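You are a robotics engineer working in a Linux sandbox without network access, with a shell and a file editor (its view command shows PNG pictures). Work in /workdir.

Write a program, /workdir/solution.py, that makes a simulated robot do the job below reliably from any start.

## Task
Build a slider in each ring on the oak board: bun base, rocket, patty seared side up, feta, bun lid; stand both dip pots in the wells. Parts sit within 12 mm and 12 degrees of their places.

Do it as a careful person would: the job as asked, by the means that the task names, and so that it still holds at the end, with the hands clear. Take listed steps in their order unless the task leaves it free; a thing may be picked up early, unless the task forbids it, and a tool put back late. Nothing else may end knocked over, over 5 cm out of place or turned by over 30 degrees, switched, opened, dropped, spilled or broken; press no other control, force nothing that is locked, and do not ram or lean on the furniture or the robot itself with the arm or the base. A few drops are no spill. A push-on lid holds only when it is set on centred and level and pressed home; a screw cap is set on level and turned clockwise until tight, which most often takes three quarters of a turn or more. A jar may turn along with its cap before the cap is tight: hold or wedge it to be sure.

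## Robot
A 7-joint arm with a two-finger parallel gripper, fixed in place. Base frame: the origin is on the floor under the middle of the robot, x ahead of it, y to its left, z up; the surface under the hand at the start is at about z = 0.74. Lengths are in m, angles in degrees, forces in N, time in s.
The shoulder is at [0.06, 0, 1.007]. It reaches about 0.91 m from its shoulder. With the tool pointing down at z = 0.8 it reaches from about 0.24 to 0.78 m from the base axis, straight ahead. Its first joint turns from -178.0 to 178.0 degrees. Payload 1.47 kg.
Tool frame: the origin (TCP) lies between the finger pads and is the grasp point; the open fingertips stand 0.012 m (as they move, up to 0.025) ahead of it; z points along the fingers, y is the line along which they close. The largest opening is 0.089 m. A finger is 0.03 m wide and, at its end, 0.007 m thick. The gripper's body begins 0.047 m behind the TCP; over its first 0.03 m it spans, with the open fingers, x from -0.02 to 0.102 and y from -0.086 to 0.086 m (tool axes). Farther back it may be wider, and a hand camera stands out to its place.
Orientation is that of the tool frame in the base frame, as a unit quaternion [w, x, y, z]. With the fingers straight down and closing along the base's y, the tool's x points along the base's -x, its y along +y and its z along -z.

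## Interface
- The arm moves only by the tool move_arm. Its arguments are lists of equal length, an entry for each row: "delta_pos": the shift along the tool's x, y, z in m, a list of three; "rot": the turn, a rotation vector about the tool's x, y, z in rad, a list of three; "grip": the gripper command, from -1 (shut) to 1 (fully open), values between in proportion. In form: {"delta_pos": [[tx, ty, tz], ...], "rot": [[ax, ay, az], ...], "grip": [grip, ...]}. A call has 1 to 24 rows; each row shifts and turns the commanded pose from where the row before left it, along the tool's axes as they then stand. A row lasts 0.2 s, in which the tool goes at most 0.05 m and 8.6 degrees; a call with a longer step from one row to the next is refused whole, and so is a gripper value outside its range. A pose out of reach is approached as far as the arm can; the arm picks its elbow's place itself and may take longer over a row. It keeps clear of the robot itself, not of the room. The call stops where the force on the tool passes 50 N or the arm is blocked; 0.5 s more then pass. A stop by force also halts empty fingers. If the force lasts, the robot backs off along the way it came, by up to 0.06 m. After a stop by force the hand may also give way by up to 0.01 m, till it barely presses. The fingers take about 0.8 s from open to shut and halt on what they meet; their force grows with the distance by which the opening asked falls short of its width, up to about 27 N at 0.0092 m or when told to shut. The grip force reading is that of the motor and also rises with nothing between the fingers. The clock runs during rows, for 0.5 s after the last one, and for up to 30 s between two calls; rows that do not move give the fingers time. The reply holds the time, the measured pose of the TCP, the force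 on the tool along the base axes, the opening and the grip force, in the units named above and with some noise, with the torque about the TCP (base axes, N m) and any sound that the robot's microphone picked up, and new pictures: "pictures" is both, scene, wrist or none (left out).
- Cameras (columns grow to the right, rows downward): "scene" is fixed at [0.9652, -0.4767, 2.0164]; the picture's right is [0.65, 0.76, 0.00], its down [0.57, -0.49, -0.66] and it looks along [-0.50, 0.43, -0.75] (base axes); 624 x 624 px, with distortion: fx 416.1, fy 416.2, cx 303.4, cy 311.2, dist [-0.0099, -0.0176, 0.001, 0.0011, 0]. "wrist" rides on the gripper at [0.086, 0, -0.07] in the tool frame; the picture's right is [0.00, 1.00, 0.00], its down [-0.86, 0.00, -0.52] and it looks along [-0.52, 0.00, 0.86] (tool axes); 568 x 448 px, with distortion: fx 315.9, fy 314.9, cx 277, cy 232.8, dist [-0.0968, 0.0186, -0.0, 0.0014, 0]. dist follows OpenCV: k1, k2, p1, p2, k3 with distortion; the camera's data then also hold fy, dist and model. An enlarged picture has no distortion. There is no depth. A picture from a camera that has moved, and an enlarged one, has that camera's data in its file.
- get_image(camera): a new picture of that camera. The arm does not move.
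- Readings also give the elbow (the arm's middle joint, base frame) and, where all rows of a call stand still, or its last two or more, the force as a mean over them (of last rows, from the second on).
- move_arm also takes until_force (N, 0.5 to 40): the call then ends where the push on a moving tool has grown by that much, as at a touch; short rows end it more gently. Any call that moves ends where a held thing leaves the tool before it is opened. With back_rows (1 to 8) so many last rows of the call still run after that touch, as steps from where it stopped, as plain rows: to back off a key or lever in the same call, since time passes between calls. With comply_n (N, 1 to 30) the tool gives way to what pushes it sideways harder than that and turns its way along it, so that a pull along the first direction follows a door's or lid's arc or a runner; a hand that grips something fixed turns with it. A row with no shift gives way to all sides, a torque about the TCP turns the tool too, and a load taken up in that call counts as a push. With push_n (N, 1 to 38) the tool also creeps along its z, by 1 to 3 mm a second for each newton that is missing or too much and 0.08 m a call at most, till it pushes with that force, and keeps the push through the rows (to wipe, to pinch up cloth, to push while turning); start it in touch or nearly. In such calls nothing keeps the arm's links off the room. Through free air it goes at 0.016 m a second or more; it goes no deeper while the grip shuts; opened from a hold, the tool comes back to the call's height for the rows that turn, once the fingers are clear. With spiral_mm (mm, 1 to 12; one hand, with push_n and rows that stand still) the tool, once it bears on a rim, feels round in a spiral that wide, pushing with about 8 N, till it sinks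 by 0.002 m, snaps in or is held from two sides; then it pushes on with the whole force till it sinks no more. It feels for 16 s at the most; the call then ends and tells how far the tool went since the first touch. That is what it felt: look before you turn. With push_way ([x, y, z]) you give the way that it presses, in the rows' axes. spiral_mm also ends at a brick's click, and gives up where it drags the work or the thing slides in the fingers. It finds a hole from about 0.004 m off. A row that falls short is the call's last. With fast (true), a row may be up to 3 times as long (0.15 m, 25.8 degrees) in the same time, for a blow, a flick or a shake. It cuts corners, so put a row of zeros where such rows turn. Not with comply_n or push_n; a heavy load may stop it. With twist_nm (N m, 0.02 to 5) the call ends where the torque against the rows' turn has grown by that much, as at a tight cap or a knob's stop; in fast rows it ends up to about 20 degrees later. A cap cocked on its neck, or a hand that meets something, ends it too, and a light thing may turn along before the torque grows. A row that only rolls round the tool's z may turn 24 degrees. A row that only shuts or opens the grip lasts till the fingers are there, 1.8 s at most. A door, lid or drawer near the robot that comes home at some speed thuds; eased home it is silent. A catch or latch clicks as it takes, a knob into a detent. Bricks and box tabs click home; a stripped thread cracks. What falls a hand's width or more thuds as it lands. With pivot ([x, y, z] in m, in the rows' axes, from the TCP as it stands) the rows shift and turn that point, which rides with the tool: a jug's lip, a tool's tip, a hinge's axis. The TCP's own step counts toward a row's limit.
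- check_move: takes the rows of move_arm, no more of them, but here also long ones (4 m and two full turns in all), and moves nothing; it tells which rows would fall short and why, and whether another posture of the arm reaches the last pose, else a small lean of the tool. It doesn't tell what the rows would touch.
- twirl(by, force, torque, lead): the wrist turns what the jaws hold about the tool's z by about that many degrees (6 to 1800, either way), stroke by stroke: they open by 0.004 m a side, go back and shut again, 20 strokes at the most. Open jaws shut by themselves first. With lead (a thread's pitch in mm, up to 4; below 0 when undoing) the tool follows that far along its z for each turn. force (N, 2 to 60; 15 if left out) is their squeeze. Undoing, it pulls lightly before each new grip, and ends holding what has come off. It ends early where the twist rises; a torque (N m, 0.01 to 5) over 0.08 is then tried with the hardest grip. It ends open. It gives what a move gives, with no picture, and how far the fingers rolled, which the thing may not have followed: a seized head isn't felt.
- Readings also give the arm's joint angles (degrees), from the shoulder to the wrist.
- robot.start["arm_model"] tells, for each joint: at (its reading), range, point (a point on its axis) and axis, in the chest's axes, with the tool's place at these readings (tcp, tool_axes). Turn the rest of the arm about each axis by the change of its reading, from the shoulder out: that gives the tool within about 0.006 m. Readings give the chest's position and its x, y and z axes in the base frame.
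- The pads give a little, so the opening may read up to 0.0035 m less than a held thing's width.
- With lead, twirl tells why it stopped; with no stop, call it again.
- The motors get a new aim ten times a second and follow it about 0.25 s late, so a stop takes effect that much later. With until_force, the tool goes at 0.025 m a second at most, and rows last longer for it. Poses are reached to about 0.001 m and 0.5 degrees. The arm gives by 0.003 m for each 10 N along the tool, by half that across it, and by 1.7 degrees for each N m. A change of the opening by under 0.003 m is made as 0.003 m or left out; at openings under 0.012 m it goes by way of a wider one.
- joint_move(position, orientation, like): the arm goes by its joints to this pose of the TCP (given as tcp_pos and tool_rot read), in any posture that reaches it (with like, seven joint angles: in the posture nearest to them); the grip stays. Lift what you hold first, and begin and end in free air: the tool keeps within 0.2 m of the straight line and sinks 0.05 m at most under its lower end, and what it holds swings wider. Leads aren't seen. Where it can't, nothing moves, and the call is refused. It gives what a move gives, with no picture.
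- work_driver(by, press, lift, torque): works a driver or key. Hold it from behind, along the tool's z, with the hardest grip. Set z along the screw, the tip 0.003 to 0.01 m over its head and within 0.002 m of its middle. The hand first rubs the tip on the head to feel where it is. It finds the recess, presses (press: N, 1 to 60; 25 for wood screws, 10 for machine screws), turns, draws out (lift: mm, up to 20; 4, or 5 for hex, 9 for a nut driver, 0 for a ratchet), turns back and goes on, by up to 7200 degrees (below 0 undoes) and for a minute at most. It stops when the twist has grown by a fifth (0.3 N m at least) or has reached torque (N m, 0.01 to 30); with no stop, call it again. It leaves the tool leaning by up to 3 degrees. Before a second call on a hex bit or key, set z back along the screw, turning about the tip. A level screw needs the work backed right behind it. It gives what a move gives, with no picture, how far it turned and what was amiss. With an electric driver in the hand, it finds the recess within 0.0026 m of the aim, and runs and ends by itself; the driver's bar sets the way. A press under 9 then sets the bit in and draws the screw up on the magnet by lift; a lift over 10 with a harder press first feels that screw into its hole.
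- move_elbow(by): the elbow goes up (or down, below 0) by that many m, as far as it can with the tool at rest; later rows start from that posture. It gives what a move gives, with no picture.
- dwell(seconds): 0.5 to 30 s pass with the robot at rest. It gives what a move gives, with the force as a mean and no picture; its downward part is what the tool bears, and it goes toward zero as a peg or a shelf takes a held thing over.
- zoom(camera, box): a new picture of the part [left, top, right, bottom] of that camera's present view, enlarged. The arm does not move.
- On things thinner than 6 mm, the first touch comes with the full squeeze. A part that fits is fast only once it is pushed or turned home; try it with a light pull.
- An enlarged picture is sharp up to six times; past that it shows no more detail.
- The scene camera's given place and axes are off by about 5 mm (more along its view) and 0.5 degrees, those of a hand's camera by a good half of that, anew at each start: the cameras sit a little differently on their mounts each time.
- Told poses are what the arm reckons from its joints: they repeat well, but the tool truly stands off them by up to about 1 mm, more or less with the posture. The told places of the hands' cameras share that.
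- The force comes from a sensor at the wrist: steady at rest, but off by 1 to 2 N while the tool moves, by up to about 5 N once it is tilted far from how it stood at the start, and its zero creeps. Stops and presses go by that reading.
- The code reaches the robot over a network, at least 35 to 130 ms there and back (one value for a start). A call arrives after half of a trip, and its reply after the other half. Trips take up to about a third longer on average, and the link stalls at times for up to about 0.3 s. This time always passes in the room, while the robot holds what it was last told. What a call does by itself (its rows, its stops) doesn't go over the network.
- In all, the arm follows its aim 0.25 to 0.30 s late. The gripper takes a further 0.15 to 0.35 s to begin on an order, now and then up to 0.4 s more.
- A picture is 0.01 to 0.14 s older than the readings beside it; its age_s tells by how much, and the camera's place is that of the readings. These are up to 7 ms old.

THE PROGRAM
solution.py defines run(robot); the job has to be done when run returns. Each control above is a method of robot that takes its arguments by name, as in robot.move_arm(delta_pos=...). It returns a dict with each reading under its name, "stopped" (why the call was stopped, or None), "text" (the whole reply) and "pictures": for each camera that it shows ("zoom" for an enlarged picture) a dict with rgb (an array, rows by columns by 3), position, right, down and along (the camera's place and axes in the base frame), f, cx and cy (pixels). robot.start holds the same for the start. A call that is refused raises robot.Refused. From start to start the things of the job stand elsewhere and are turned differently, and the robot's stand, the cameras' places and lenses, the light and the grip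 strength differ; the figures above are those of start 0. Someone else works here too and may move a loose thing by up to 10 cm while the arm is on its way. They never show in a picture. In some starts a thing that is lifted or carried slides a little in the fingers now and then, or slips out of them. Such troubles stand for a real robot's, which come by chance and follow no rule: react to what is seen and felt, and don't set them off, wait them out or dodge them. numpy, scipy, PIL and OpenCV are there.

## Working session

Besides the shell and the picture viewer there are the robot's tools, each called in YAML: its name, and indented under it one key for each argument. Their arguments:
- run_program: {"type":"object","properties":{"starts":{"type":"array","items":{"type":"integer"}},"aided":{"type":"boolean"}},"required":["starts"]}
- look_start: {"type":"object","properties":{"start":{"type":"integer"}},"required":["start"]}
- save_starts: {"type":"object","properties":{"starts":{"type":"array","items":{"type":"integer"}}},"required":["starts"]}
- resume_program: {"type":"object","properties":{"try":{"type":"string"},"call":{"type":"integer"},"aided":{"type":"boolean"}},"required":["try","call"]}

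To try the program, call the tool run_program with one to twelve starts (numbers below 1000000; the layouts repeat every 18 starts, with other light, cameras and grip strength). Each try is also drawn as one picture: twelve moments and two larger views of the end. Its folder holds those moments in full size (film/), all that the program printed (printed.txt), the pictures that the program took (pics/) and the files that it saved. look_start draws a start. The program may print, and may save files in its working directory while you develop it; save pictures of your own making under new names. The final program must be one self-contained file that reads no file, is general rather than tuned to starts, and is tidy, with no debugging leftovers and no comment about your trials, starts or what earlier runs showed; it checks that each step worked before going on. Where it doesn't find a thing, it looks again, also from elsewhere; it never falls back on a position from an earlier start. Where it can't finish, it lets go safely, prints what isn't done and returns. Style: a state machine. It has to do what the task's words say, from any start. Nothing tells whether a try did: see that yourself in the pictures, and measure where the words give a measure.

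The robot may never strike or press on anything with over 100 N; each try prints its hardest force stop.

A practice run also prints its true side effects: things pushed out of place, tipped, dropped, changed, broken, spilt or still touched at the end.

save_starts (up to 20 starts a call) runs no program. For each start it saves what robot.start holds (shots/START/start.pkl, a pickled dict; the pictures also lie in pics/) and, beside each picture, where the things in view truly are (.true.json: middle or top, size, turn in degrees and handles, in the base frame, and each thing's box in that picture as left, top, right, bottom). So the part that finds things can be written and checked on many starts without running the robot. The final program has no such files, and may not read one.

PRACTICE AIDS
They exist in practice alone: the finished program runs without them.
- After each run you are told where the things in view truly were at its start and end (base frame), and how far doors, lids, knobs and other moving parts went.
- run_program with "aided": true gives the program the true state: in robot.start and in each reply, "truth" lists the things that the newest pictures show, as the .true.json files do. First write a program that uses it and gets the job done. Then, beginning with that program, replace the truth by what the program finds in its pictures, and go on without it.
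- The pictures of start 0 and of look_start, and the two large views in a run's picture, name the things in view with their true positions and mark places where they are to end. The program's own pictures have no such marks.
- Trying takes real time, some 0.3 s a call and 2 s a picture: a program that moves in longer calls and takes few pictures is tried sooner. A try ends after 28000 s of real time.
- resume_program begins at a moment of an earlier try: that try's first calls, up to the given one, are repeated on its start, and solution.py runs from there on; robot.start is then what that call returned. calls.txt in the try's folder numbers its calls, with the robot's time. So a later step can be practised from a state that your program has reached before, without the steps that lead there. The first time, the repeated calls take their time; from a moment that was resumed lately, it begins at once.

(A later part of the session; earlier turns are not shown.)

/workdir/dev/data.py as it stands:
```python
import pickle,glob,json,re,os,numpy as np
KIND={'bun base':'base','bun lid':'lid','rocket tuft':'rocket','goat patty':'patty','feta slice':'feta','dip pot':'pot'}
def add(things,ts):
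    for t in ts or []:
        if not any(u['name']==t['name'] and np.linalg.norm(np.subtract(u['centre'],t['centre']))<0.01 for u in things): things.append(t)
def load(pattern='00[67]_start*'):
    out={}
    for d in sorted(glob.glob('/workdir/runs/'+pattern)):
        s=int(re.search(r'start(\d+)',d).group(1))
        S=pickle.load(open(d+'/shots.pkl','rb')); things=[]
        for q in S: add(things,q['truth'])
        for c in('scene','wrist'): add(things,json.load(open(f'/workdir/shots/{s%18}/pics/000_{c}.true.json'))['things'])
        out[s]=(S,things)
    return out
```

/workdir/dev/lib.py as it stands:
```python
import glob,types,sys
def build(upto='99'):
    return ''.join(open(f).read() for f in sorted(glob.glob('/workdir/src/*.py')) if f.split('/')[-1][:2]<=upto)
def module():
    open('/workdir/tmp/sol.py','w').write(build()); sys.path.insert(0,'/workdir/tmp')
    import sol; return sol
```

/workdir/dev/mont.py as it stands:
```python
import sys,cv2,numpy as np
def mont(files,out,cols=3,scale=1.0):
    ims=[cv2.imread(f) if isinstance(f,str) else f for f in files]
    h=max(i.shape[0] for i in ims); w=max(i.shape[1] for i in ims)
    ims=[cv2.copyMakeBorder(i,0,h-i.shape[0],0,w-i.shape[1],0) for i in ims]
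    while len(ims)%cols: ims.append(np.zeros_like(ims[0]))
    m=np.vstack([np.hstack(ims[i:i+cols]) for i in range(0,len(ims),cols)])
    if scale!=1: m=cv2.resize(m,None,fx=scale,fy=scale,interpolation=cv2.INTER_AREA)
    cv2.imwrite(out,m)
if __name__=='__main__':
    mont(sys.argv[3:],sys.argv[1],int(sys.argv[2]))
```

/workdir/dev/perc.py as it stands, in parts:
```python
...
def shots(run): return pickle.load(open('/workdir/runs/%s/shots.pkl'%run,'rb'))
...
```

```bash
cd /workdir && cat src/40_board.py src/50_parts.py src/55_table.py
```

```text
# ---------------------------------------------------------------------------------------- board and mats

@dataclass
class Slab:
    """A rectangular board or mat that lies on the table."""
    middle: np.ndarray
    yaw: float
    top: float
    size: tuple = BOARD_SIZE

    def place(self, local):
        return self.middle + np.asarray(local) @ turn2(self.yaw).T

    def covers(self, xy, margin=0.0):
        local = (xy[..., :2] - self.middle) @ turn2(self.yaw)
        return (np.abs(local) <= np.array(self.size) / 2 + margin).all(-1)


def colour_share(views, points, colour, heights):
    """Of the views that show bare ground at these places, the share that shows this colour; else NaN."""
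    hits, looks = np.zeros((2,) + points.shape[:2], np.float32)
    for view in views:
        pixels = [view.project(at_height(points, z)) for z in heights]
        hits += np.min([sample(view.mask([colour]) * view.clear, p) for p in pixels], 0)
        looks += np.min([sample(view.mask(GROUND) * view.clear, p) for p in pixels], 0)
    return np.where(looks > 0.5, hits / np.maximum(looks, 0.5), np.nan)


def largest_blob(mask):
    """Indices of the cells of the largest connected patch."""
    count, labels, stats, _ = cv2.connectedComponentsWithStats(mask.astype(np.uint8))
    return np.argwhere(labels == 1 + stats[1:, cv2.CC_STAT_AREA].argmax()) if count > 1 else np.zeros((0, 2), int)


def find_mat(views, colour, level):
    """The mat of this colour, or None."""
    grid, top = Grid(MAP_BOX, 0.002), level + MAT_THICK
    cells = largest_blob(opened(colour_share(views, grid.points(), colour, (level, top)) > 0.5, 3))
    if len(cells) * grid.cell ** 2 < 0.01:
        return None
    middle, size, yaw = cv2.minAreaRect(cells.astype(np.float32))
    return Slab(grid.place(middle), yaw, top, tuple((np.array(size) + 1) * grid.cell))


def find_board(views, top):
    """The best oak rectangle of the board's size, turned so that the rings lie right, or None."""
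    grid, best = Grid(MAP_BOX, 0.004), (0.0, None)
    votes = np.nan_to_num(colour_share(views, grid.points(), OAK, (top,)) - 0.5).astype(np.float32)
    offsets = (np.stack(np.indices((101, 101)), -1) - 50) * grid.cell
    for yaw in range(0, 180, 2):
        slab = Slab(np.zeros(2), yaw, top)
        kernel = 2.0 * slab.covers(offsets) - slab.covers(offsets, 0.02)
        _, score, _, index = cv2.minMaxLoc(cv2.filter2D(votes, -1, kernel / np.abs(kernel).sum()))
        if score > best[0]:
            best = (score, Slab(grid.place(index[::-1]), yaw, top))
    if best[0] < 0.2:
        return None
    return max((best[1], replace(best[1], yaw=best[1].yaw - 180)), key=lambda board: sum(
        len(ring_line(view, centre, top, 0.010)[1]) for view in views for centre in board.place(RINGS)))


def radial_profiles(view, centre, z, radii):
    """Brightness along the spokes of a level circle, and which spokes are in view."""
    pixels = view.project(at_height(centre + SPOKES[:, None] * radii[None, :, None], z))
    return cv2.GaussianBlur(sample(view.grey, pixels), (7, 1), 1.5), sample(view.clear, pixels).min(1) > 0.99


def ring_line(view, centre, z, reach):
    """The spokes on which a ring's dark line shows within reach of its place, and how far out of place."""
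    step, side = 0.00025, 10
    offsets = np.arange(-reach - side * step, reach + (side + 0.5) * step, step)
    profile, seen = radial_profiles(view, centre, z, RING_RADIUS + offsets)
    inner, middle, outer = profile[:, :-2 * side], profile[:, side:-side], profile[:, 2 * side:]
    best = (inner + outer - 2 * middle).argmax(1)
    depth = (np.minimum(inner, outer) - middle)[np.arange(len(best)), best]
    good = seen & (depth > 0.04) & (best > 0) & (best < middle.shape[1] - 1)
    return SPOKES[good], offsets[best[good] + side]


def well_rim(view, centre, z, reach):
    """The spokes on which a well's rim shows within reach of its place, and how far out of place."""
    offsets = np.arange(-reach, reach + 1e-6, 0.00025)
    profile, seen = radial_profiles(view, centre, z, WELL_RADIUS + offsets)
    rise = np.gradient(profile, axis=1)
    best = rise.argmax(1)
    good = seen & (rise.max(1) > 0.01) & (best > 0) & (best < len(offsets) - 1)
    return SPOKES[good], offsets[best[good]]


def calibrate(views, board, mount, mount_doubt, top_doubt):
    """Fit the camera's mount and the board's pose to the rings. Returns both, or None for a poor fit."""
    x = np.concatenate([mount, board.middle, [board.yaw, board.top]])
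    expected = x.copy()
    spread = np.array([mount_doubt] * 3 + [2 * mount_doubt] * 3 + [1e3] * 3 + [top_doubt])

    def errors(x, lines):
        centres = Slab(x[6:8], x[8], x[9]).place(RINGS)
        for view in views:
            view.aim(x[:6])
        misfit = [np.linalg.norm(view.on_plane(sights, x[9]) - centres[ring], axis=1) - RING_RADIUS
                  for view, ring, sights in lines]
        return np.concatenate(misfit + [0.001 * (x - expected) / spread])

    for reach in (0.012, 0.004, 0.002):
        lines = []
        for view in views:
            for ring, centre in enumerate(board.place(RINGS)):
                spokes, offsets = ring_line(view, centre, board.top, reach)
                if len(offsets) >= 8:
                    points = at_height(centre + spokes * (RING_RADIUS + offsets)[:, None], board.top)
                    lines.append((view, ring, view.sights(view.project(points))))
        if sum(len(line[2]) for line in lines) < 100:
            return None
        x = least_squares(errors, x, loss="soft_l1", f_scale=reach / 4, x_scale=[1] * 8 + [500, 1], args=(lines,)).x
        misfit = np.median(np.abs(errors(x, lines)))
        board = Slab(x[6:8], x[8], x[9])
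    return (x[:6], board) if misfit < 0.001 else None


# ---------------------------------------------------------------------------------------- the parts

@dataclass(eq=False)
class Part:
    kind: Kind
    foot: np.ndarray        # the middle of its underside
    axes: np.ndarray = field(default_factory=lambda: np.eye(3))

    def point(self, local):
        return self.foot + np.asarray(local) @ self.axes.T

    def tilt(self):
        return tilt_of(self.axes[:, 2])

    def body(self, margin=0.0):
        """Points round its lower and its upper edge."""
        ring = circle(16) * (self.kind.radius + margin)
        return self.point(np.vstack([at_height(ring, 0.0), at_height(ring, self.kind.height)]))

    def tops(self, xy, margin):
        """The height of its upper face over these places, and zero beside it."""
        middle, normal = self.point(self.kind.height * UP), self.axes[:, 2]
        over = np.linalg.norm(xy - (middle + self.foot)[:2] / 2, axis=-1) < self.kind.radius + margin
        return np.where(over, middle[2] - (xy - middle[:2]) @ normal[:2] / normal[2], 0.0)


def edge_pixels(view, part, circles, offsets, sunk=False):
    """Pixels along the spokes, across the edge that the view has of these circles (heights and radii).

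    That is the outermost one on each spoke, or the innermost for what is seen through an opening."""
    eye = (view.place - part.foot) @ part.axes
    heights, radii = np.array(circles).T
    extent = (radii - (SPOKES @ eye[:2])[:, None]) / (eye[2] - heights)
    edge = (-extent if sunk else extent).argmax(1)
    spokes = SPOKES[:, None] * (radii[edge, None] + offsets)[..., None]
    return view.project(part.point(at_height(spokes, heights[edge, None])))


def best_edges(score, clear, offsets):
    """The spokes with a best place in plain view, that place on each, and the number of spokes in view."""
    best, middle = score.argmax(1), len(offsets) // 2
    around = np.clip(best[:, None] + np.arange(-3, 5), 0, len(offsets) - 1)
    good = (best > 1) & (best < len(offsets) - 3) & (np.take_along_axis(clear, around, 1).min(1) > 0.99)
    seen = good | (clear[:, middle - 4:middle + 5].min(1) > 0.99)
    return SPOKES[good], (offsets[best[good]] + offsets[best[good] + 1]) / 2, int(seen.sum())


def with_shade(colours):
    """The hand's shade greys what is pale."""
    return colours + (GREY,) if WHITE in colours else colours


def colour_edge(view, part, reach, colours=None):
    """Where the part's colour ends, as offsets from its expected edge."""
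    offsets = np.linspace(-reach, reach, 49)
    pixels = edge_pixels(view, part, part.kind.outline, offsets)
    clear, inside = sample(view.clear, pixels), sample(view.mask(colours or part.kind.colours), pixels)
    return best_edges(np.cumsum((2 * inside - 1) * clear, 1), clear, offsets)


def close_edge(view, part, reach):
    """The same for a close view. There a dip ends in a dark line, inside the glint on its pot's rim."""
    if part.kind is not POT:
        return colour_edge(view, part, reach, with_shade(part.kind.colours))
    offsets = np.arange(-reach, reach, 0.0003)
    pixels = edge_pixels(view, part, POT.outline + (POT_MOUTH,), offsets, sunk=True)
    clear, inside = sample(view.clear, pixels), sample(view.mask(with_shade(POT.colours)), pixels)
    rise = np.diff(cv2.GaussianBlur(sample(view.grey, pixels), (7, 1), 1.5), axis=1)
    after_glint = cv2.dilate(rise.clip(0), np.ones((1, 12), np.uint8), anchor=(11, 0))
    dip_before = cv2.erode(inside, np.ones((1, 16), np.uint8), anchor=(15, 0))
    fall = (-rise - after_glint) * np.roll(dip_before, 6, 1)[:, :-1] * clear[:, 1:]
    return best_edges(fall * (fall > 0.012), clear, offsets)


def fit_shift(spokes, offsets, rough):
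    """The shift of a circle that best explains its edge's offsets, and the misfit that is left."""
    terms, x = at_height(spokes, 1.0), np.zeros(3)
    for width in (8, 4, 2, 1, 1, 1):
        weights = 1 / (1 + ((offsets - terms @ x) / (width * rough)) ** 2) ** 2
        x = np.linalg.solve(terms.T * weights @ terms + np.diag([0.1, 0.1, 2.0]), terms.T * weights @ offsets)
    return x[:2], offsets - spokes @ x[:2]


def fit_part(views, part, trace, reach):
    """The part, shifted in its own plane to fit the views, and how well it fits, from 0 to 1."""
    pixel = np.mean([view.place[2] - part.foot[2] for view in views]) / views[0].matrix[0, 0]
    rough = np.hypot(part.kind.rough, pixel)
    for narrowed in (reach, 0.008):
        spokes, offsets, seen = zip(*(trace(view, part, narrowed) for view in views))
        shift, misfit = fit_shift(np.vstack(spokes), np.concatenate(offsets), rough)
        part = replace(part, foot=part.point([*shift, 0.0]))
    return part, float(np.exp(-0.5 * (misfit / rough) ** 2).sum() / max(sum(seen), len(SPOKES) / 2))


def colour_spots(view, kind, level):
    """Places where the view shows a patch of the kind's colour and size with some bare ground round it."""
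    grid = Grid(MAP_BOX, 0.004)
    pixels = view.project(at_height(grid.points(), level + MAT_THICK + kind.outline[-1][0]))
    colour, ground = (sample(view.mask(colours) * view.clear, pixels) for colours in (kind.colours[:1], GROUND))
    reach = np.hypot(*(np.indices((25, 25)) - 12)) * grid.cell / kind.radius
    inner, outer = (ring / ring.sum() for ring in (reach < 0.9, (reach > 1.25) & (reach < 1.7)))
    score = cv2.filter2D(colour, -1, inner - 1.5 * outer) * (cv2.filter2D(ground, -1, outer) > 0.35)
    return [grid.place(index) for index in peaks(score, 0.45, 7)]


# ---------------------------------------------------------------------------------------- the table

@dataclass(eq=False)
class Seat:
    """A ring or a well, what belongs there from the bottom up, and what is there."""
    name: str
    local: np.ndarray
    wanted: tuple
    depth: float = 0.0
    parts: list = field(default_factory=list)

    def missing(self):
        return self.wanted[len(self.parts):]

    def pose(self, board, layer):
        z = board.top - self.depth + sum(kind.height for kind in self.wanted[:layer])
        return Part(self.wanted[layer], at_height(board.place(self.local), z))


class Table:
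    """What stands where: the board, the mats, the parts and whatever else an overview shows."""

    def __init__(self, views, board, seats):
        self.board, self.seats = board, seats
        self.level = board.top - BOARD_THICK
        self.mats = {colour: mat for colour in (BLUE, YELLOW) if (mat := find_mat(views, colour, self.level))}
        self.loose = self.find_parts(views)
        self.grid = Grid(MAP_BOX, 0.004)
        self.surface, self.foreign = self.map_rest(views)

    def placed(self):
        return [part for seat in self.seats for part in seat.parts]

    def map_rest(self, views):
        """Rasters of the table's extent and of the tops of the foreign things on it."""
        points = self.grid.points()
        pixels = [view.project(at_height(points, self.level)) for view in views]
        ground, cloth = (np.max([sample(view.mask(colours) * view.clear, p) for view, p in zip(views, pixels)], 0) > 0.5
                         for colours in (GROUND, (CLOTH,)))
        hull = cv2.convexHull(largest_blob(opened(ground, 3))[:, ::-1].astype(np.int32))
        surface = cv2.fillConvexPoly(np.zeros(self.grid.shape, np.uint8), hull, 1)
        known = ground | (self.heights(points, self.loose + self.placed(), 0.015) > self.heights(points, [], 0.015))
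        other = cv2.erode(surface, disc(2)) * ~known
        tall, low = (cv2.dilate(opened(mask, 3), disc(3)) for mask in (other * ~cloth, other))
        return surface > 0, self.level + np.maximum(FOREIGN_HEIGHT * tall, CLOTH_HEIGHT * low)

    def heights(self, xy, parts, margin=0.0):
        """The height of the table, the slabs and these parts, all widened by margin, at these places."""
        xy = xy[..., :2]
        z = np.full(xy.shape[:-1], self.level)
        for slab in (*self.mats.values(), self.board):
            z = np.where(slab.covers(xy, margin), np.maximum(z, slab.top), z)
        for part in parts:
            z = np.maximum(z, part.tops(xy, margin))
        return z

    def rest(self, kind, xy, margin=0.0):
        """The pose in which a part comes to rest with its middle over this place."""
        offsets = np.vstack([circle(24) * r for r in np.linspace(0.001, kind.foot_radius, 16)])
        z = self.heights(xy + offsets, self.placed(), margin)
        slope, level = np.zeros(2), z.max()
        if z.min() < level:
            *slope, level = linprog([0, 0, 1], -at_height(offsets, 1.0), -z, bounds=(None, None)).x
        return Part(kind, at_height(xy, level), frame_on(unit(np.append(np.negative(slope), 1.0))))

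    def locate(self, views, kind, xy):
        """The loose part of this kind that the views show near this place, and how well it fits.

        Near an edge it may lie flat or tilted: of the poses that would be at rest, the best fit counts."""
        part, fit = fit_part(views, Part(kind, at_height(xy, self.heights(xy, self.placed()))), colour_edge, 0.016)
        if fit < 0.1:
            return part, fit
        guesses, options = [], []
        for margin in (0.0, -0.1 * kind.height, 0.15 * kind.height, 0.3 * kind.height):
            guess = self.rest(kind, part.foot[:2], margin)
            if all(abs(guess.tilt() - other.tilt()) > 3 for other in guesses):
                guesses.append(guess)
                fitted, fit = fit_part(views, guess, colour_edge, 0.016)
                steady = self.rest(kind, fitted.foot[:2])
                options.append((fit * (1.0 if abs(steady.tilt() - fitted.tilt()) < 6 else 0.85), fit, fitted))
        _, fit, part = max(options, key=lambda option: option[0])
        return part, fit

    def find_parts(self, views, known=()):
        """The loose parts within the arm's range that the views show, besides the known ones."""
        views, found, parts = [view.apart_from(self.placed() + list(known)) for view in views], [], []
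        for kind in LAYERS + (POT,):
            tried = []
            for xy in (xy for view in views for xy in colour_spots(view, kind, self.level)):
                if apart(xy, SHOULDER) < MAX_RANGE and all(apart(xy, other) > 0.015 for other in tried):
                    tried.append(xy)
                    found.append(self.locate(views, kind, xy))
        for part, fit in sorted(found, key=lambda entry: -entry[1]):
            if fit > GOOD_FIT and fit_part(views, part, colour_edge, 0.008)[1] > GOOD_FIT:
                parts.append(part)
                views = [view.apart_from([part]) for view in views]
        return parts

    def refresh(self, view, target):
        """Bring a part and its neighbours up to date from a close view, and drop those that are gone.

        False if anything there is not as the map has it."""
        count, in_view = len(self.loose), view.behind([part.body() for part in self.placed()])
        for part in list(self.loose):
            if part is target or apart(part.foot, target.foot) < NEARBY and in_view.sees(part.body(0.004)) > 0.9:
                seen, fit = fit_part([view], part, close_edge, 0.016)
                if fit > GOOD_FIT and apart(seen.foot, part.foot) < 0.008:
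                    part.foot = seen.foot
                else:
                    self.loose.remove(part)
        points = self.grid.points()
        for colour, mat in self.mats.items():
            share = colour_share([view], points, colour, (mat.top,))
            wrong = (share < 0.5) & mat.covers(points, -0.006) | (share > 0.5) & ~mat.covers(points, 0.012)
            if opened(wrong, 2).sum() * self.grid.cell ** 2 > 0.0008:
                return False
        strangers = [part for part in self.find_parts([view], self.loose) if apart(part.foot, target.foot) < NEARBY]
        return len(self.loose) == count and not strangers

    def free_spot(self, part):
        """A level, open place near the part to set it down for a while."""
        points = self.grid.points()
        others = [other for other in self.loose if other is not part]
        z = np.maximum(self.heights(points, others), self.foreign).astype(np.float32)
        usable = self.surface & ~self.board.covers(points, 0.02) & (z < self.level + 1.5 * MAT_THICK)
        level = cv2.dilate(z, disc(9)) == cv2.erode(z, disc(9))
        room = cv2.distanceTransform(usable.astype(np.uint8), cv2.DIST_L2, 3) * self.grid.cell
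        reach = np.linalg.norm(points - SHOULDER[:2], axis=-1)
        cost = (np.linalg.norm(points - part.foot[:2], axis=-1) + 3 * np.maximum(np.abs(reach - 0.52) - 0.14, 0)
                + 5 * np.maximum(0.06 - room, 0) + 10 * ~(level & usable))
        return self.rest(part.kind, points.reshape(-1, 2)[cost.argmin()])
```

```bash
cd /workdir && cat dev/tail.py dev/ev.py dev/calls.py dev/pics.py dev/perc.py dev/exp.py dev/build.py dev/ed.py; ls runs; ls runs/010_start37 | head -30
```

```text
# ---- DEV ONLY
import pickle, time, traceback
np.set_printoptions(precision=1, suppress=True, linewidth=200)
_N={'bun base':BASE,'bun lid':LID,'rocket tuft':ROCKET,'goat patty':PATTY,'feta slice':FETA,'dip pot':POT}
class Spy:
    def __init__(s,r): s.r=r; s.start=r.start; s.Refused=r.Refused; s.truth=[]; s.t=0; s.n=0; s.log=[]; s.last=r.start
    def __getattr__(s,name):
        def call(**k):
            r=getattr(s.r,name)(**k); s.n+=1; s.t=r.get('time_s',s.t)
            if 'tcp_pos' in r: s.last=r
            if name=='get_image': s.truth=r.get('truth') or []
            s.log.append((s.n,name,k,{a:b for a,b in r.items() if a not in('pictures','truth')}))
            if r.get('stopped') and not ('until_force' in k and 'as was asked' in r['stopped']): L('  STOP',s.n,name,r['stopped'][:150],r.get('ft_force'))
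            return r
        return call
_lines=[]
def L(*a): _lines.append(' '.join(str(x) for x in a))
class DevJob(Job):
    def true(s,part):
        c=part.point(part.kind.height/2*UP)
        ts=[t for t in s.arm.robot.truth if _N.get(t['name']) is part.kind and np.linalg.norm(t['centre']-c)<.04]
        if not ts: return 'n/a'
        t=min(ts,key=lambda t:np.linalg.norm(t['centre']-c))
        return '%s tilt %.0f/%d'%((t['centre']-c)@s.arm.pose[1]*[1,-1,-1]*1e3 if part.kind and False else (t['centre']-c)@turn('z',heading(s.arm.pose[1][:,0]))*1e3,part.tilt(),t['tilt'])
    def look(s):
        s.view=v=super().look(); r=s.arm.robot
        s.shots.append(dict(tag=s.tag,n=r.n,pic=dict(rgb=v.rgb,position=v.told_place,right=v.told_axes[:,0],down=v.told_axes[:,1],along=v.told_axes[:,2],f=v.matrix[0,0],fy=v.matrix[1,1],cx=v.matrix[0,2],cy=v.matrix[1,2],dist=v.dist),p=v.tool[0],R=v.tool[1],width=v.opening,truth=r.truth,mount=s.mount,wood=s.wood,
            board=s.board and (s.board.middle,s.board.yaw,s.board.top),hold=s.hold and (s.hold.kind.name,s.hold.foot.copy(),s.hold.axes),goal=s.goal and (s.goal.kind.name,s.goal.foot.copy()),seats=[[p.foot.copy() for p in x.parts] for x in s.seats],seat=s.seat and s.seats.index(s.seat),loose=s.table and [(p.kind.name,p.foot.copy(),p.axes) for p in s.table.loose]))
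        return v
    def seat_in_place(s,v):
        ok=super().seat_in_place(v)
        if not ok: L('  SEAT DOUBT')
        return ok
    def step(s,state):
        r=s.arm.robot; s.tag=state.name+' '+(s.part.kind.name if s.part and state not in(State.SURVEY,State.REVIEW) else ''); n0=r.n
        h0=s.hold and s.held(); f0=s.hold and s.hold.foot.copy()
        nxt=super().step(state); o=''
        if state is State.SURVEY and s.table:
            o='%s mount %s %s top %.1f seats %s'%(dict(Counter(p.kind.name for p in s.table.loose)),s.mount[:3]*1e3,np.degrees(s.mount[3:])*10,s.board.top*1e3,[len(x.parts) for x in s.seats])
            for t in r.truth:
                if t['name'].startswith('oak'): o+=' board err %s %.1f'%((s.board.middle-t['centre'][:2])*1e3,wrap(s.board.yaw-t['yaw']))
        if state is State.CHOOSE and nxt is State.APPROACH: o='%s at %s -> %s'%(s.part.kind.name,s.part.foot*1e3,s.seat and s.seat.name)
        if state is State.APPROACH and nxt is State.GRIP: o='err %s cost %.1f lean %.0f op %.0f J %s'%(s.true(s.part),s.grip[0],tilt_of(-s.part.axes.T@s.grip[1][1][:,2]),s.grip[2]*1e3,np.round(s.arm.joints))
        if state is State.GRIP: o='ask %.1f w %.1f gf %s calls %d'%(s.arm.ask*1e3,s.arm.opening*1e3,s.arm.squeeze,r.n-n0)+(' hold %s'%(s.hold.foot*1e3) if s.hold else '')
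        if state is State.CARRY: o='gf %s J %s'%(s.arm.squeeze,np.round(s.arm.joints))
        if state is State.AIM: q=fit_part([s.view],h0,close_edge,.016); o='true %s seen %.1f fit %.2f'%(s.true(h0),(q[0].foot-h0.foot)@h0.axes[:,0]*1e3,q[1])
        if state is State.SET_DOWN:
            q=[x[3] for x in r.log if x[0]>n0 and 'until_force' in x[2]][-1]; o='at %s F %s %s'%((q['tcp_pos']-s.release[0])*1e3,q['ft_force'],'touch' if q['stopped'] else '')
        if state is State.CHECK and s.seat:
            o='true %s'%s.true(s.goal)+(' seen %s'%((s.seat.parts[-1].foot-s.goal.foot)[:2]@turn2(heading(s.arm.pose[1][:,0]))*1e3) if s.seat.parts and s.seat.parts[-1].kind is s.goal.kind else ' NOT SEATED')
        L('%d %.0fs %s>%s'%(r.n,r.t,state.name,nxt.name),o)
        if nxt in (State.RECOVER,State.SURVEY) or state is State.AIM and nxt is State.CARRY: s.events.append('%d:%s>%s(%s)'%(r.n,state.name,nxt.name,s.part and s.part.kind.name))
        return nxt
def run(robot):
    j=DevJob(Spy(robot)); j.shots=[]; j.events=[]; j.tag=''
    try: j.run()
    except Exception: print(traceback.format_exc()[-900:])
    open('log.txt','w').write('\n'.join(_lines)+'\n'); pickle.dump(j.shots,open('shots.pkl','wb')); pickle.dump(j.arm.robot.log,open('calls.pkl','wb'))
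    print('t %.0f calls %d'%(j.arm.robot.t,j.arm.robot.n),j.events)
import sys,glob,re
# context round the events of runs
ctx=int(sys.argv[2]) if len(sys.argv)>2 else 2
for d in sorted(glob.glob('/workdir/runs/'+sys.argv[1]+'*')):
    L=open(d+'/log.txt').read().splitlines(); print('==',d.split('/')[-1]); keep=set()
    for i,l in enumerate(L):
        if re.search('RECOVER|>SURVEY|SURVEY>|DOUBT|STOP|NOT SEATED',l): keep|=set(range(max(0,i-ctx),min(len(L),i+2))) if not 'SURVEY>' in l else {i}
    for i in sorted(keep): print(re.sub(r' mount .*? top',' top',L[i])[:170])
import pickle,sys,numpy as np
C=pickle.load(open('/workdir/runs/%s/calls.pkl'%sys.argv[1],'rb'))
for rng in sys.argv[2:]:
    a,b=map(int,rng.split('-'))
    for n,name,k,r in C[a-1:b]:
        if 'tcp_pos' in r: print(n,name[:5],len(k.get('grip',[])),'ask %.1f'%((k['grip'][0]+1)*44.5) if 'grip' in k else '',k.get('until_force',''),r['time_s'],(np.array(r['tcp_pos'])*1e3).round(1).tolist(),r['ft_force'],'w',r['width'],r['gripper_force'],(r['stopped'] or '')[:45],[l for l in r['text'].splitlines() if 'sound' in l or 'hear' in l] or '')
import sys; sys.path.insert(0,'/workdir/dev')
from perc import *
# pics.py cols scale run:n[l][,n..] ...
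ims=[]
for a in sys.argv[3:]:
    run,ns=a.split(':'); S=shots(run)
    for n in ns.split(','):
        i=min(range(len(S)),key=lambda i:abs(S[i]['n']-int(n.rstrip('l')))); v=mk(S,i); im=lab(v) if n.endswith('l') else bgr(v)
        cv2.putText(im,'%s %d %s'%(run[-2:],S[i]['n'],S[i]['tag']),(3,16),0,.55,(255,255,255),1); ims.append(im)
mont(ims,'/workdir/tmp/m1.png',int(sys.argv[1]),float(sys.argv[2]))
import sys,time; sys.path.insert(0,'/workdir/dev')
from data import *; from lib import module; import cv2
from mont import mont
m=module(); np.set_printoptions(precision=1,suppress=True,linewidth=200)
PAL=np.array([[110,140,170],[70,100,150],[200,90,30],[0,220,230],[200,255,200],[0,110,255],[0,170,0],[0,0,160],[255,255,255],[110,110,110],[200,0,200],[120,120,0],[0,0,0]],'u1')
def lab(v):
    im=PAL[v.labels]; im[v.clear<.5]//=3; return im
def views(S,mount):
    V=[m.View(q['pic'],(q['p'],q['R']),q['width'],mount) for q in S]
    w=m.wood_shade(V[:5])
    for v in V: m.label_colours(v,w)
    return V
K={'base':m.BASE,'lid':m.LID,'rocket':m.ROCKET,'patty':m.PATTY,'feta':m.FETA,'pot':m.POT}
import pickle
def shots(run): return pickle.load(open('/workdir/runs/%s/shots.pkl'%run,'rb'))
def mk(S,i,mount=None,wood=None):
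    q=S[i]; v=m.View(q['pic'],(q['p'],q['R']),q['width'],q['mount'] if mount is None else mount)
    m.label_colours(v,q['wood'] if q['wood'] is not None else S[-1]['wood']); return v
def brd(q): return m.Slab(*q['board'])
def seats(board,counts):
    ss=[m.Seat(f"ring {n}", ring, m.LAYERS) for n, ring in enumerate(m.RINGS, 1)]+[m.Seat(f"well {n}", well, (m.POT,), m.WELL_DEPTH) for n, well in enumerate(m.WELLS, 1)]
    for s,c in zip(ss,counts): s.parts=[s.pose(board,i) for i in range(c)]
    return ss
def bgr(v): return np.ascontiguousarray(v.rgb[...,::-1])
def show(ps): return [(p.kind.name,(p.foot*1e3).round(1).tolist(),round(p.tilt())) for p in ps]
import sys; sys.path.insert(0,'/workdir/dev')
from lib import build
open('/workdir/solution.py','w').write(build()+'\n'+open(sys.argv[1]).read())
import sys; sys.path.insert(0,'/workdir/dev')
from lib import build
s=build()
if 'dev' in sys.argv: s+=open('/workdir/dev/tail.py').read()
compile(s,'solution.py','exec'); open('/workdir/solution.py','w').write(s); print(len(s.splitlines()),'lines')
def sub(p,a,b):
    s=open(p).read(); assert a in s,(p,a); open(p,'w').write(s.replace(a,b))
def between(p,a,b,new):
    s=open(p).read(); i=s.index(a); j=s.index(b,i); open(p,'w').write(s[:i]+new+s[j:])
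H,G,V,C,B,Q,T,P,A,J=['/workdir/src/'+f+'.py' for f in '10_head 20_geom 30_view 35_colour 40_board 50_parts 55_table 60_plan 70_arm 80_job'.split()]
D='/workdir/dev/tail.py'
002_start9
003_start0
004_start0
005_start6
006_start16
006_start17
006_start3
007_start19
007_start20
007_start22
007_start23
007_start25
007_start26
007_start27
007_start29
007_start30
007_start31
007_start32
007_start33
008_start36
009_start36
009_start37
009_start38
009_start39
010_start37
010_start40
010_start41
010_start42
010_start43
011_start43
calls.pkl
calls.txt
film
film.png
log.txt
pics
printed.txt
shots.pkl
solution.py
```

```bash
cd /workdir && python3 dev/build.py dev && python3 dev/ev.py 010_start37 3; python3 dev/ev.py 010_start40 2
```

```text
1366 lines
== 010_start37
28 51s SURVEY>CHOOSE {'patty': 3, 'bun base': 3, 'dip pot': 2, 'feta': 3, 'bun lid': 3, 'rocket': 3} top 757.9 seats [0, 0, 0, 0, 0] board err [ 0.1 -1.4] -0.1
28 51s CHOOSE>APPROACH bun base at [440.2 431.5 747.9] -> ring 1
30 61s APPROACH>GRIP err [0.  1.7 0.1] tilt 0/0 cost 0.0 lean 0 op 78 J [ 28.  30.  24. 100. -15.  53.  10.]
  STOP 37 move_arm stopped in row 2: the held thing left the tool; the commanded pose is now the measured one [0.0, 0.0, -0.4]
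37 71s GRIP>RECOVER ask 45.0 w 45.6 gf 1.3 calls 7 hold [-0.3 -0.  26.4]
39 73s RECOVER>CARRY 
42 77s CARRY>SET_DOWN gf 1.7 J [ 29.  34.  22. 102. -17.  46.  11.]
46 85s SET_DOWN>CHECK at [ 0.7  0.2 -0.2] F [0.2, -0.2, -0.3] touch
47 85s CHECK>CHOOSE 
47 85s CHOOSE>SURVEY 
67 109s SURVEY>CHOOSE {'dip pot': 2, 'patty': 3, 'feta': 3, 'bun base': 3, 'bun lid': 3, 'rocket': 3} top 757.9 seats [0, 0, 0, 0, 0] board err [ 0.1 -1.4] -0.1
302 533s CHOOSE>APPROACH bun lid at [297.8 559.4 739.9] -> ring 3
304 537s APPROACH>GRIP err [1.8 0.4 0.1] tilt 0/0 cost 0.0 lean 0 op 78 J [ 45.  38.  27.  91. -20.  56.  12.]
311 548s GRIP>CARRY ask 45.0 w 45.6 gf 2.6 calls 7 hold [-0.1  0.  25.8]
  STOP 312 move_arm stopped in row 17: the held thing left the tool; the commanded pose is now the measured one [-0.1, -0.5, -0.5]
312 552s CARRY>RECOVER gf 0.1 J [ 12. -10.  23. 149.   7.  40. -24.]
315 556s RECOVER>SURVEY 
335 579s SURVEY>CHOOSE {'dip pot': 2, 'bun base': 1} top 757.9 seats [5, 5, 4, 0, 0] board err [ 0.1 -1.4] -0.1
335 579s CHOOSE>SURVEY 
358 608s SURVEY>CHOOSE {'dip pot': 2, 'bun base': 1} top 757.9 seats [5, 5, 4, 0, 0] board err [ 0.1 -1.4] -0.1
358 608s CHOOSE>SURVEY 
377 633s SURVEY>CHOOSE {'dip pot': 2, 'bun base': 1} top 757.9 seats [5, 5, 4, 0, 0] board err [ 0.1 -1.4] -0.1
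377 633s CHOOSE>SURVEY 
400 663s SURVEY>CHOOSE {'dip pot': 2, 'bun base': 1} top 757.9 seats [5, 5, 4, 0, 0] board err [ 0.1 -1.4] -0.1
421 700s APPROACH>GRIP err [1.3 1.5 0.1] tilt 0/0 cost 2.1 lean 10 op 74 J [ 25.  51.  23.  66. -21.  56.  10.]
428 711s GRIP>CARRY ask 46.0 w 49.6 gf 8.4 calls 7 hold [-4.   0.  43.9]
429 716s CARRY>AIM gf 8.6 J [-42.  -4.  68. 141.  21.  39. -90.]
  SEAT DOUBT
430 716s AIM>CARRY true [ 1.1 -0.4  0.8] tilt 0/0 seen 0.0 fit 0.69
431 719s CARRY>SET_DOWN gf 8.2 J [-10.  23.  50. 128. -18.  33. -41.]
435 727s SET_DOWN>CHECK at [ 0.4 -0.2 -0.2] F [0.1, -0.2, 0.1] touch
436 727s CHECK>CHOOSE 
436 727s CHOOSE>SURVEY 
460 755s SURVEY>CHOOSE {'dip pot': 2, 'bun base': 1} top 757.9 seats [5, 5, 4, 0, 0] board err [ 0.1 -1.4] -0.1
== 010_start40
28 50s SURVEY>CHOOSE {'patty': 3, 'dip pot': 2, 'bun base': 3, 'feta': 3, 'bun lid': 3, 'rocket': 3} top 757.6 seats [0, 0, 0, 0, 0] board err [-0.3  0.7] 0.1
30 61s APPROACH>GRIP err [-0.5  0.3  0.4] tilt 0/0 cost 0.0 lean 0 op 78 J [ 20.  28.   5. 100.  -3.  52.   2.]
37 71s GRIP>CARRY ask 45.0 w 46.1 gf 2.6 calls 7 hold [-0.  -0.  26.3]
  STOP 38 move_arm stopped in row 11: the held thing left the tool; the commanded pose is now the measured one [0.4, 0.7, 0.1]
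38 74s CARRY>RECOVER gf 0.0 J [  2.  28.  -0. 106.   1.  46. -13.]
41 78s RECOVER>SURVEY 
61 100s SURVEY>CHOOSE {'patty': 3, 'feta': 3, 'dip pot': 2, 'bun base': 3, 'bun lid': 3, 'rocket': 3} top 757.6 seats [0, 0, 0, 0, 0] board err [-0.3  0.7] 0.1
150 264s GRIP>CARRY ask 45.5 w 47.2 gf 5.6 calls 7 hold [-9.2  0.  27.9]
151 268s CARRY>AIM gf 5.3 J [ 25.  33. -43. 108.   9.  35.  51.]
  SEAT DOUBT
152 268s AIM>CARRY true [ 1.1 -1.   0. ] tilt 0/0 seen 2.3 fit 0.64
157 279s SET_DOWN>CHECK at [0.1 0.9 0. ] F [0.6, -0.2, 0.1] touch
158 279s CHECK>CHOOSE 
158 279s CHOOSE>SURVEY 
178 301s SURVEY>CHOOSE {'patty': 3, 'dip pot': 2, 'feta': 3, 'bun lid': 3, 'rocket': 1} top 757.6 seats [2, 2, 1, 0, 0] board err [-0.3  0.7] 0.1
194 331s CHOOSE>APPROACH patty at [ 669.  -312.7  747.6] -> ring 1
196 334s APPROACH>GRIP err [ 0.1 -0.3  0.4] tilt 0/0 cost 0.0 lean 0 op 76 J [-19.  53. -15.  60.  12.  69.  -6.]
  STOP 200 move_arm stopped in row 1: the held thing left the tool; the commanded pose is now the measured one [0.6, -0.1, 0.0]
203 345s GRIP>CARRY ask 44.0 w 44.8 gf 2.2 calls 7 hold [ 0.4 -0.  26.3]
255 435s GRIP>CARRY ask 40.4 w 42.4 gf 4.5 calls 11 hold [-9.5  0.  28.6]
257 442s CARRY>AIM gf 4.3 J [ 48.  23. -46. 117.   3.  32.  43.]
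  SEAT DOUBT
258 442s AIM>CARRY true [ 1.1 -0.8 -3.1] tilt 0/2 seen 1.9 fit 0.94
263 453s SET_DOWN>CHECK at [-0.1 -0.   2.9] F [0.4, -0.2, 0.3] touch
264 453s CHECK>CHOOSE 
264 453s CHOOSE>SURVEY 
285 477s SURVEY>CHOOSE {'feta': 3, 'dip pot': 2, 'bun lid': 3} top 757.6 seats [3, 3, 3, 0, 0] board err [-0.3  0.7] 0.1
285 477s CHOOSE>APPROACH feta at [631.4 142.5 747.6] -> ring 3
287 485s APPROACH>CHOOSE 
287 485s CHOOSE>SURVEY 
307 507s SURVEY>CHOOSE {'feta': 3, 'dip pot': 2, 'bun lid': 3} top 757.6 seats [3, 3, 3, 0, 0] board err [-0.3  0.7] 0.1
307 507s CHOOSE>APPROACH feta at [ 551.5 -495.6  747.6] -> ring 1
309 514s APPROACH>GRIP err [ 0.4 -0.3 -0.1] tilt 0/0 cost 0.8 lean 0 op 68 J [-40.  56. -11.  52.  10.  72.  -4.]
  STOP 317 move_arm stopped in row 1: the held thing left the tool; the commanded pose is now the measured one [0.4, 0.1, 0.0]
320 530s GRIP>CARRY ask 42.8 w 43.5 gf 3.3 calls 11 hold [-0.3  0.  25.9]
328 546s CHOOSE>APPROACH feta at [ 425.9 -474.3  747.6] -> ring 2
330 551s APPROACH>GRIP err [-1.  -0.  -0.1] tilt 0/0 cost 0.3 lean 0 op 68 J [-42.  33. -12.  93.   8.  55. -55.]
349 576s GRIP>RECOVER ask 46.7 w 46.1 gf 0.1 calls 19
350 577s RECOVER>SURVEY 
370 599s SURVEY>CHOOSE {'feta': 2, 'dip pot': 2, 'bun lid': 3} top 757.6 seats [4, 3, 3, 0, 0] board err [-0.3  0.7] 0.1
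370 599s CHOOSE>APPROACH feta at [631.2 142.8 747.6] -> ring 3
372 606s APPROACH>CHOOSE 
372 606s CHOOSE>SURVEY 
393 632s SURVEY>CHOOSE {'feta': 2, 'dip pot': 2, 'bun lid': 3} top 757.6 seats [4, 3, 3, 0, 0] board err [-0.3  0.7] 0.1
409 664s CHOOSE>APPROACH feta at [631.2 142.8 747.6] -> ring 3
411 668s APPROACH>CHOOSE 
411 668s CHOOSE>SURVEY 
432 693s SURVEY>CHOOSE {'feta': 1, 'dip pot': 3, 'bun lid': 3} top 757.6 seats [4, 4, 3, 0, 0] board err [-0.3  0.7] 0.1
432 693s CHOOSE>APPROACH feta at [631.3 142.7 747.6] -> ring 3
434 700s APPROACH>CHOOSE 
434 700s CHOOSE>SURVEY 
454 722s SURVEY>CHOOSE {'feta': 1, 'dip pot': 2, 'bun lid': 3} top 757.6 seats [4, 4, 3, 0, 0] board err [-0.3  0.7] 0.1
454 722s CHOOSE>APPROACH feta at [631.3 142.5 747.6] -> ring 3
456 730s APPROACH>CHOOSE 
456 730s CHOOSE>SURVEY 
477 754s SURVEY>CHOOSE {'feta': 1, 'dip pot': 2, 'bun lid': 3} top 757.6 seats [4, 4, 3, 0, 0] board err [-0.3  0.7] 0.1
477 754s CHOOSE>APPROACH feta at [631.3 142.5 747.6] -> ring 3
479 762s APPROACH>CHOOSE 
479 762s CHOOSE>SURVEY 
499 785s SURVEY>CHOOSE {'feta': 1, 'dip pot': 2, 'bun lid': 3} top 757.6 seats [4, 4, 3, 0, 0] board err [-0.3  0.7] 0.1
499 785s CHOOSE>SURVEY 
522 813s SURVEY>CHOOSE {'feta': 1, 'dip pot': 2, 'bun lid': 3} top 757.6 seats [4, 4, 3, 0, 0] board err [-0.3  0.7] 0.1
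522 813s CHOOSE>SURVEY 
541 838s SURVEY>CHOOSE {'feta': 1, 'dip pot': 3, 'bun lid': 3} top 757.6 seats [4, 4, 3, 0, 0] board err [-0.3  0.7] 0.1
541 838s CHOOSE>SURVEY 
564 866s SURVEY>CHOOSE {'feta': 1, 'dip pot': 2, 'bun lid': 3} top 757.6 seats [4, 4, 3, 0, 0] board err [-0.3  0.7] 0.1
590 919s GRIP>CARRY ask 45.0 w 45.6 gf 2.9 calls 7 hold [-2.1  0.  30.8]
592 927s CARRY>AIM gf 2.8 J [-11.  15.   8. 117.  20.  35. -59.]
  SEAT DOUBT
593 927s AIM>CARRY true [-3.8 -1.  -1.3] tilt 0/0 seen -2.6 fit 0.76
598 938s SET_DOWN>CHECK at [ 0.2 -0.4  1.4] F [0.3, 0.5, 0.0] touch
599 938s CHECK>CHOOSE 
599 938s CHOOSE>SURVEY 
623 966s SURVEY>CHOOSE {'feta': 1, 'dip pot': 2, 'bun lid': 2} top 757.6 seats [4, 5, 3, 0, 0] board err [-0.3  0.7] 0.1
639 996s CHOOSE>APPROACH dip pot at [729.  165.5 746.1] -> None
641 999s APPROACH>CHOOSE 
641 999s CHOOSE>SURVEY 
666 1028s SURVEY>CHOOSE {'feta': 1, 'dip pot': 2, 'bun lid': 1} top 757.6 seats [5, 5, 3, 0, 0] board err [-0.3  0.7] 0.1
698 1093s SET_DOWN>CHECK at [0.1 0.1 2.1] F [0.7, 0.2, -0.4] touch
699 1093s CHECK>CHOOSE 
699 1093s CHOOSE>SURVEY 
724 1122s SURVEY>CHOOSE {'feta': 1, 'dip pot': 1, 'bun lid': 1} top 757.6 seats [5, 5, 3, 0, 1] board err [-0.3  0.7] 0.1
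724 1122s CHOOSE>APPROACH dip pot at [678.9 162.7 747.6] -> well 1
726 1130s APPROACH>CHOOSE 
726 1130s CHOOSE>SURVEY 
750 1157s SURVEY>CHOOSE {'feta': 1, 'dip pot': 1, 'bun lid': 1} top 757.6 seats [5, 5, 3, 0, 1] board err [-0.3  0.7] 0.1
759 1175s GRIP>CARRY ask 46.0 w 49.6 gf 12.4 calls 7 hold [-4.3  0.  43.6]
760 1179s CARRY>AIM gf 12.7 J [-27.  10.  20. 130.   6.  33. -48.]
  SEAT DOUBT
761 1179s AIM>CARRY true n/a seen -0.1 fit 0.71
766 1190s SET_DOWN>CHECK at [-0.  -0.2  0.1] F [0.2, 0.1, -0.2] touch
767 1190s CHECK>CHOOSE 
767 1190s CHOOSE>SURVEY 
792 1220s SURVEY>CHOOSE {'feta': 1, 'bun lid': 1, 'dip pot': 1} top 757.6 seats [5, 5, 3, 0, 1] board err [-0.3  0.7] 0.1
```

View /workdir/runs/010_start37/film.png

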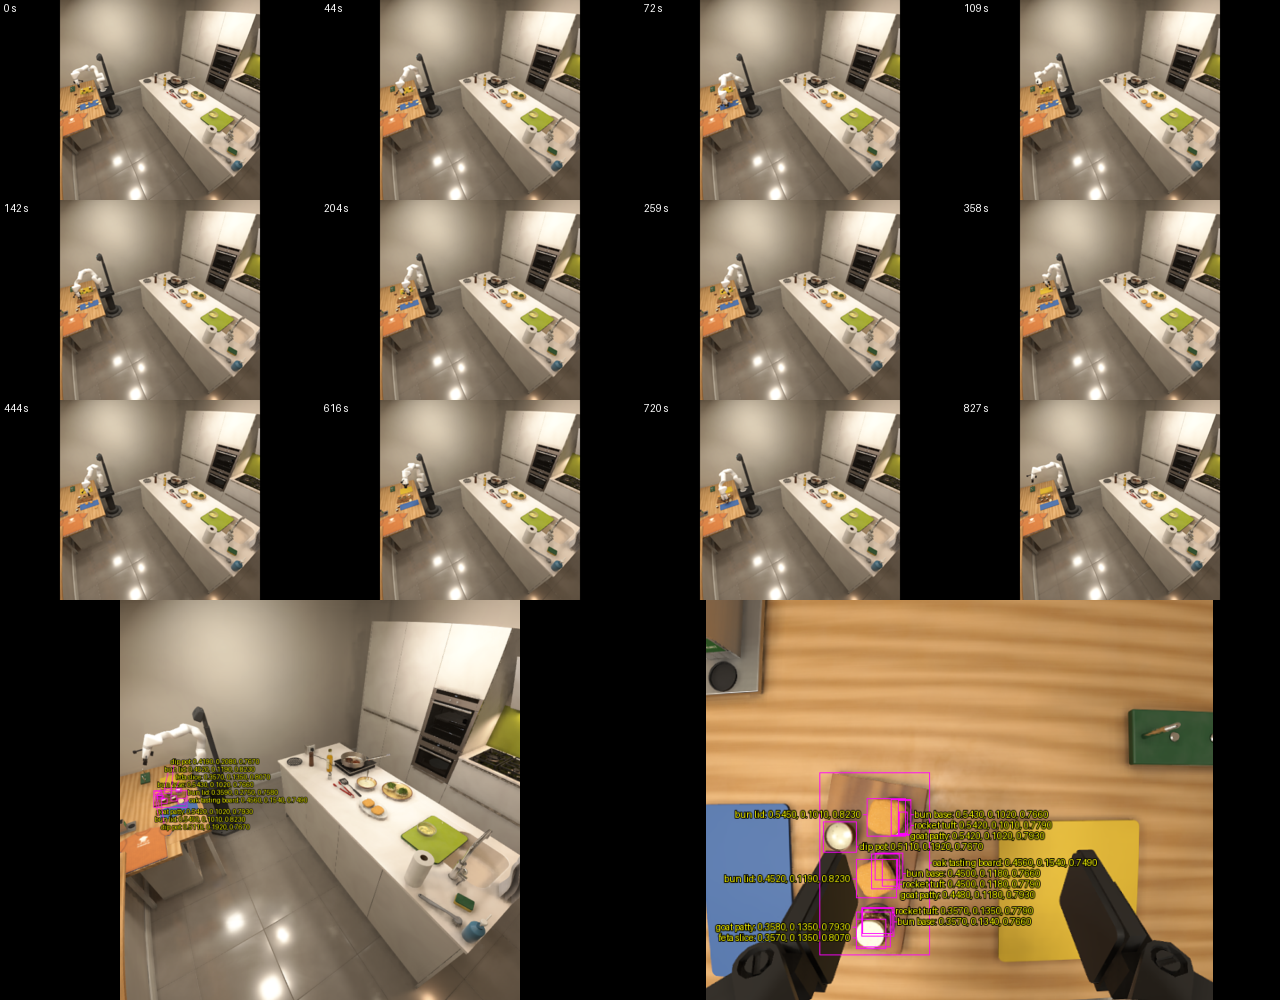

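```bash
cd /workdir && python3 - <<'E'
import sys; sys.path.insert(0,'dev')
from perc import *
S=shots('010_start37')
for i,q in enumerate(S):
    if 312<q['n']<340:
        print(q['n'],[(t['centre'].tolist(),t['tilt']) for t in q['truth'] if t['name']=='bun lid' and t['centre'][1]>.2])
E
python3 dev/calls.py 010_start37 309-315; python3 dev/pics.py 2 1 010_start37:304,320,322,335; cat runs/010_start37/printed.txt | tail -30
```

```text
309 dwell 0   545.0 [299.1, 558.7, 765.7] [-0.3, -0.3, 0.7] w 0.046 2.8  
310 dwell 0   546.1 [299.1, 558.7, 765.7] [-0.4, -0.1, 0.6] w 0.046 2.6  
311 move_ 5 ask 45.0  547.8 [299.9, 559.2, 785.5] [-0.1, -0.5, -0.4] w 0.0456 2.6  
312 move_ 23 ask 45.0  552.0 [356.4, 205.7, 845.0] [-0.1, -0.5, -0.5] w 0.0447 0.1 stopped in row 17: the held thing left the to 
313 dwell 0   553.1 [356.4, 205.6, 845.1] [0.0, -0.3, 0.0] w 0.0447 0.0  
314 dwell 0   554.2 [356.4, 205.6, 845.0] [0.1, -0.4, 0.0] w 0.0447 0.0  
315 move_ 1 ask 64.0  555.6 [356.4, 205.6, 845.0] [0.0, -0.4, -0.2] w 0.0636 0.1  
Not done: ring 3 lacks bun lid.
t 827 calls 501 ['37:GRIP>RECOVER(bun base)', '47:CHOOSE>SURVEY(bun base)', '312:CARRY>RECOVER(bun lid)', '315:RECOVER>SURVEY(bun lid)', '335:CHOOSE>SURVEY(bun lid)', '358:CHOOSE>SURVEY(bun lid)', '377:CHOOSE>SURVEY(bun lid)', '430:AIM>CARRY(dip pot)', '436:CHOOSE>SURVEY(dip pot)']Traceback (most recent call last):
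  File "<stdin>", line 6, in <module>
AttributeError: 'list' object has no attribute 'tolist'
```

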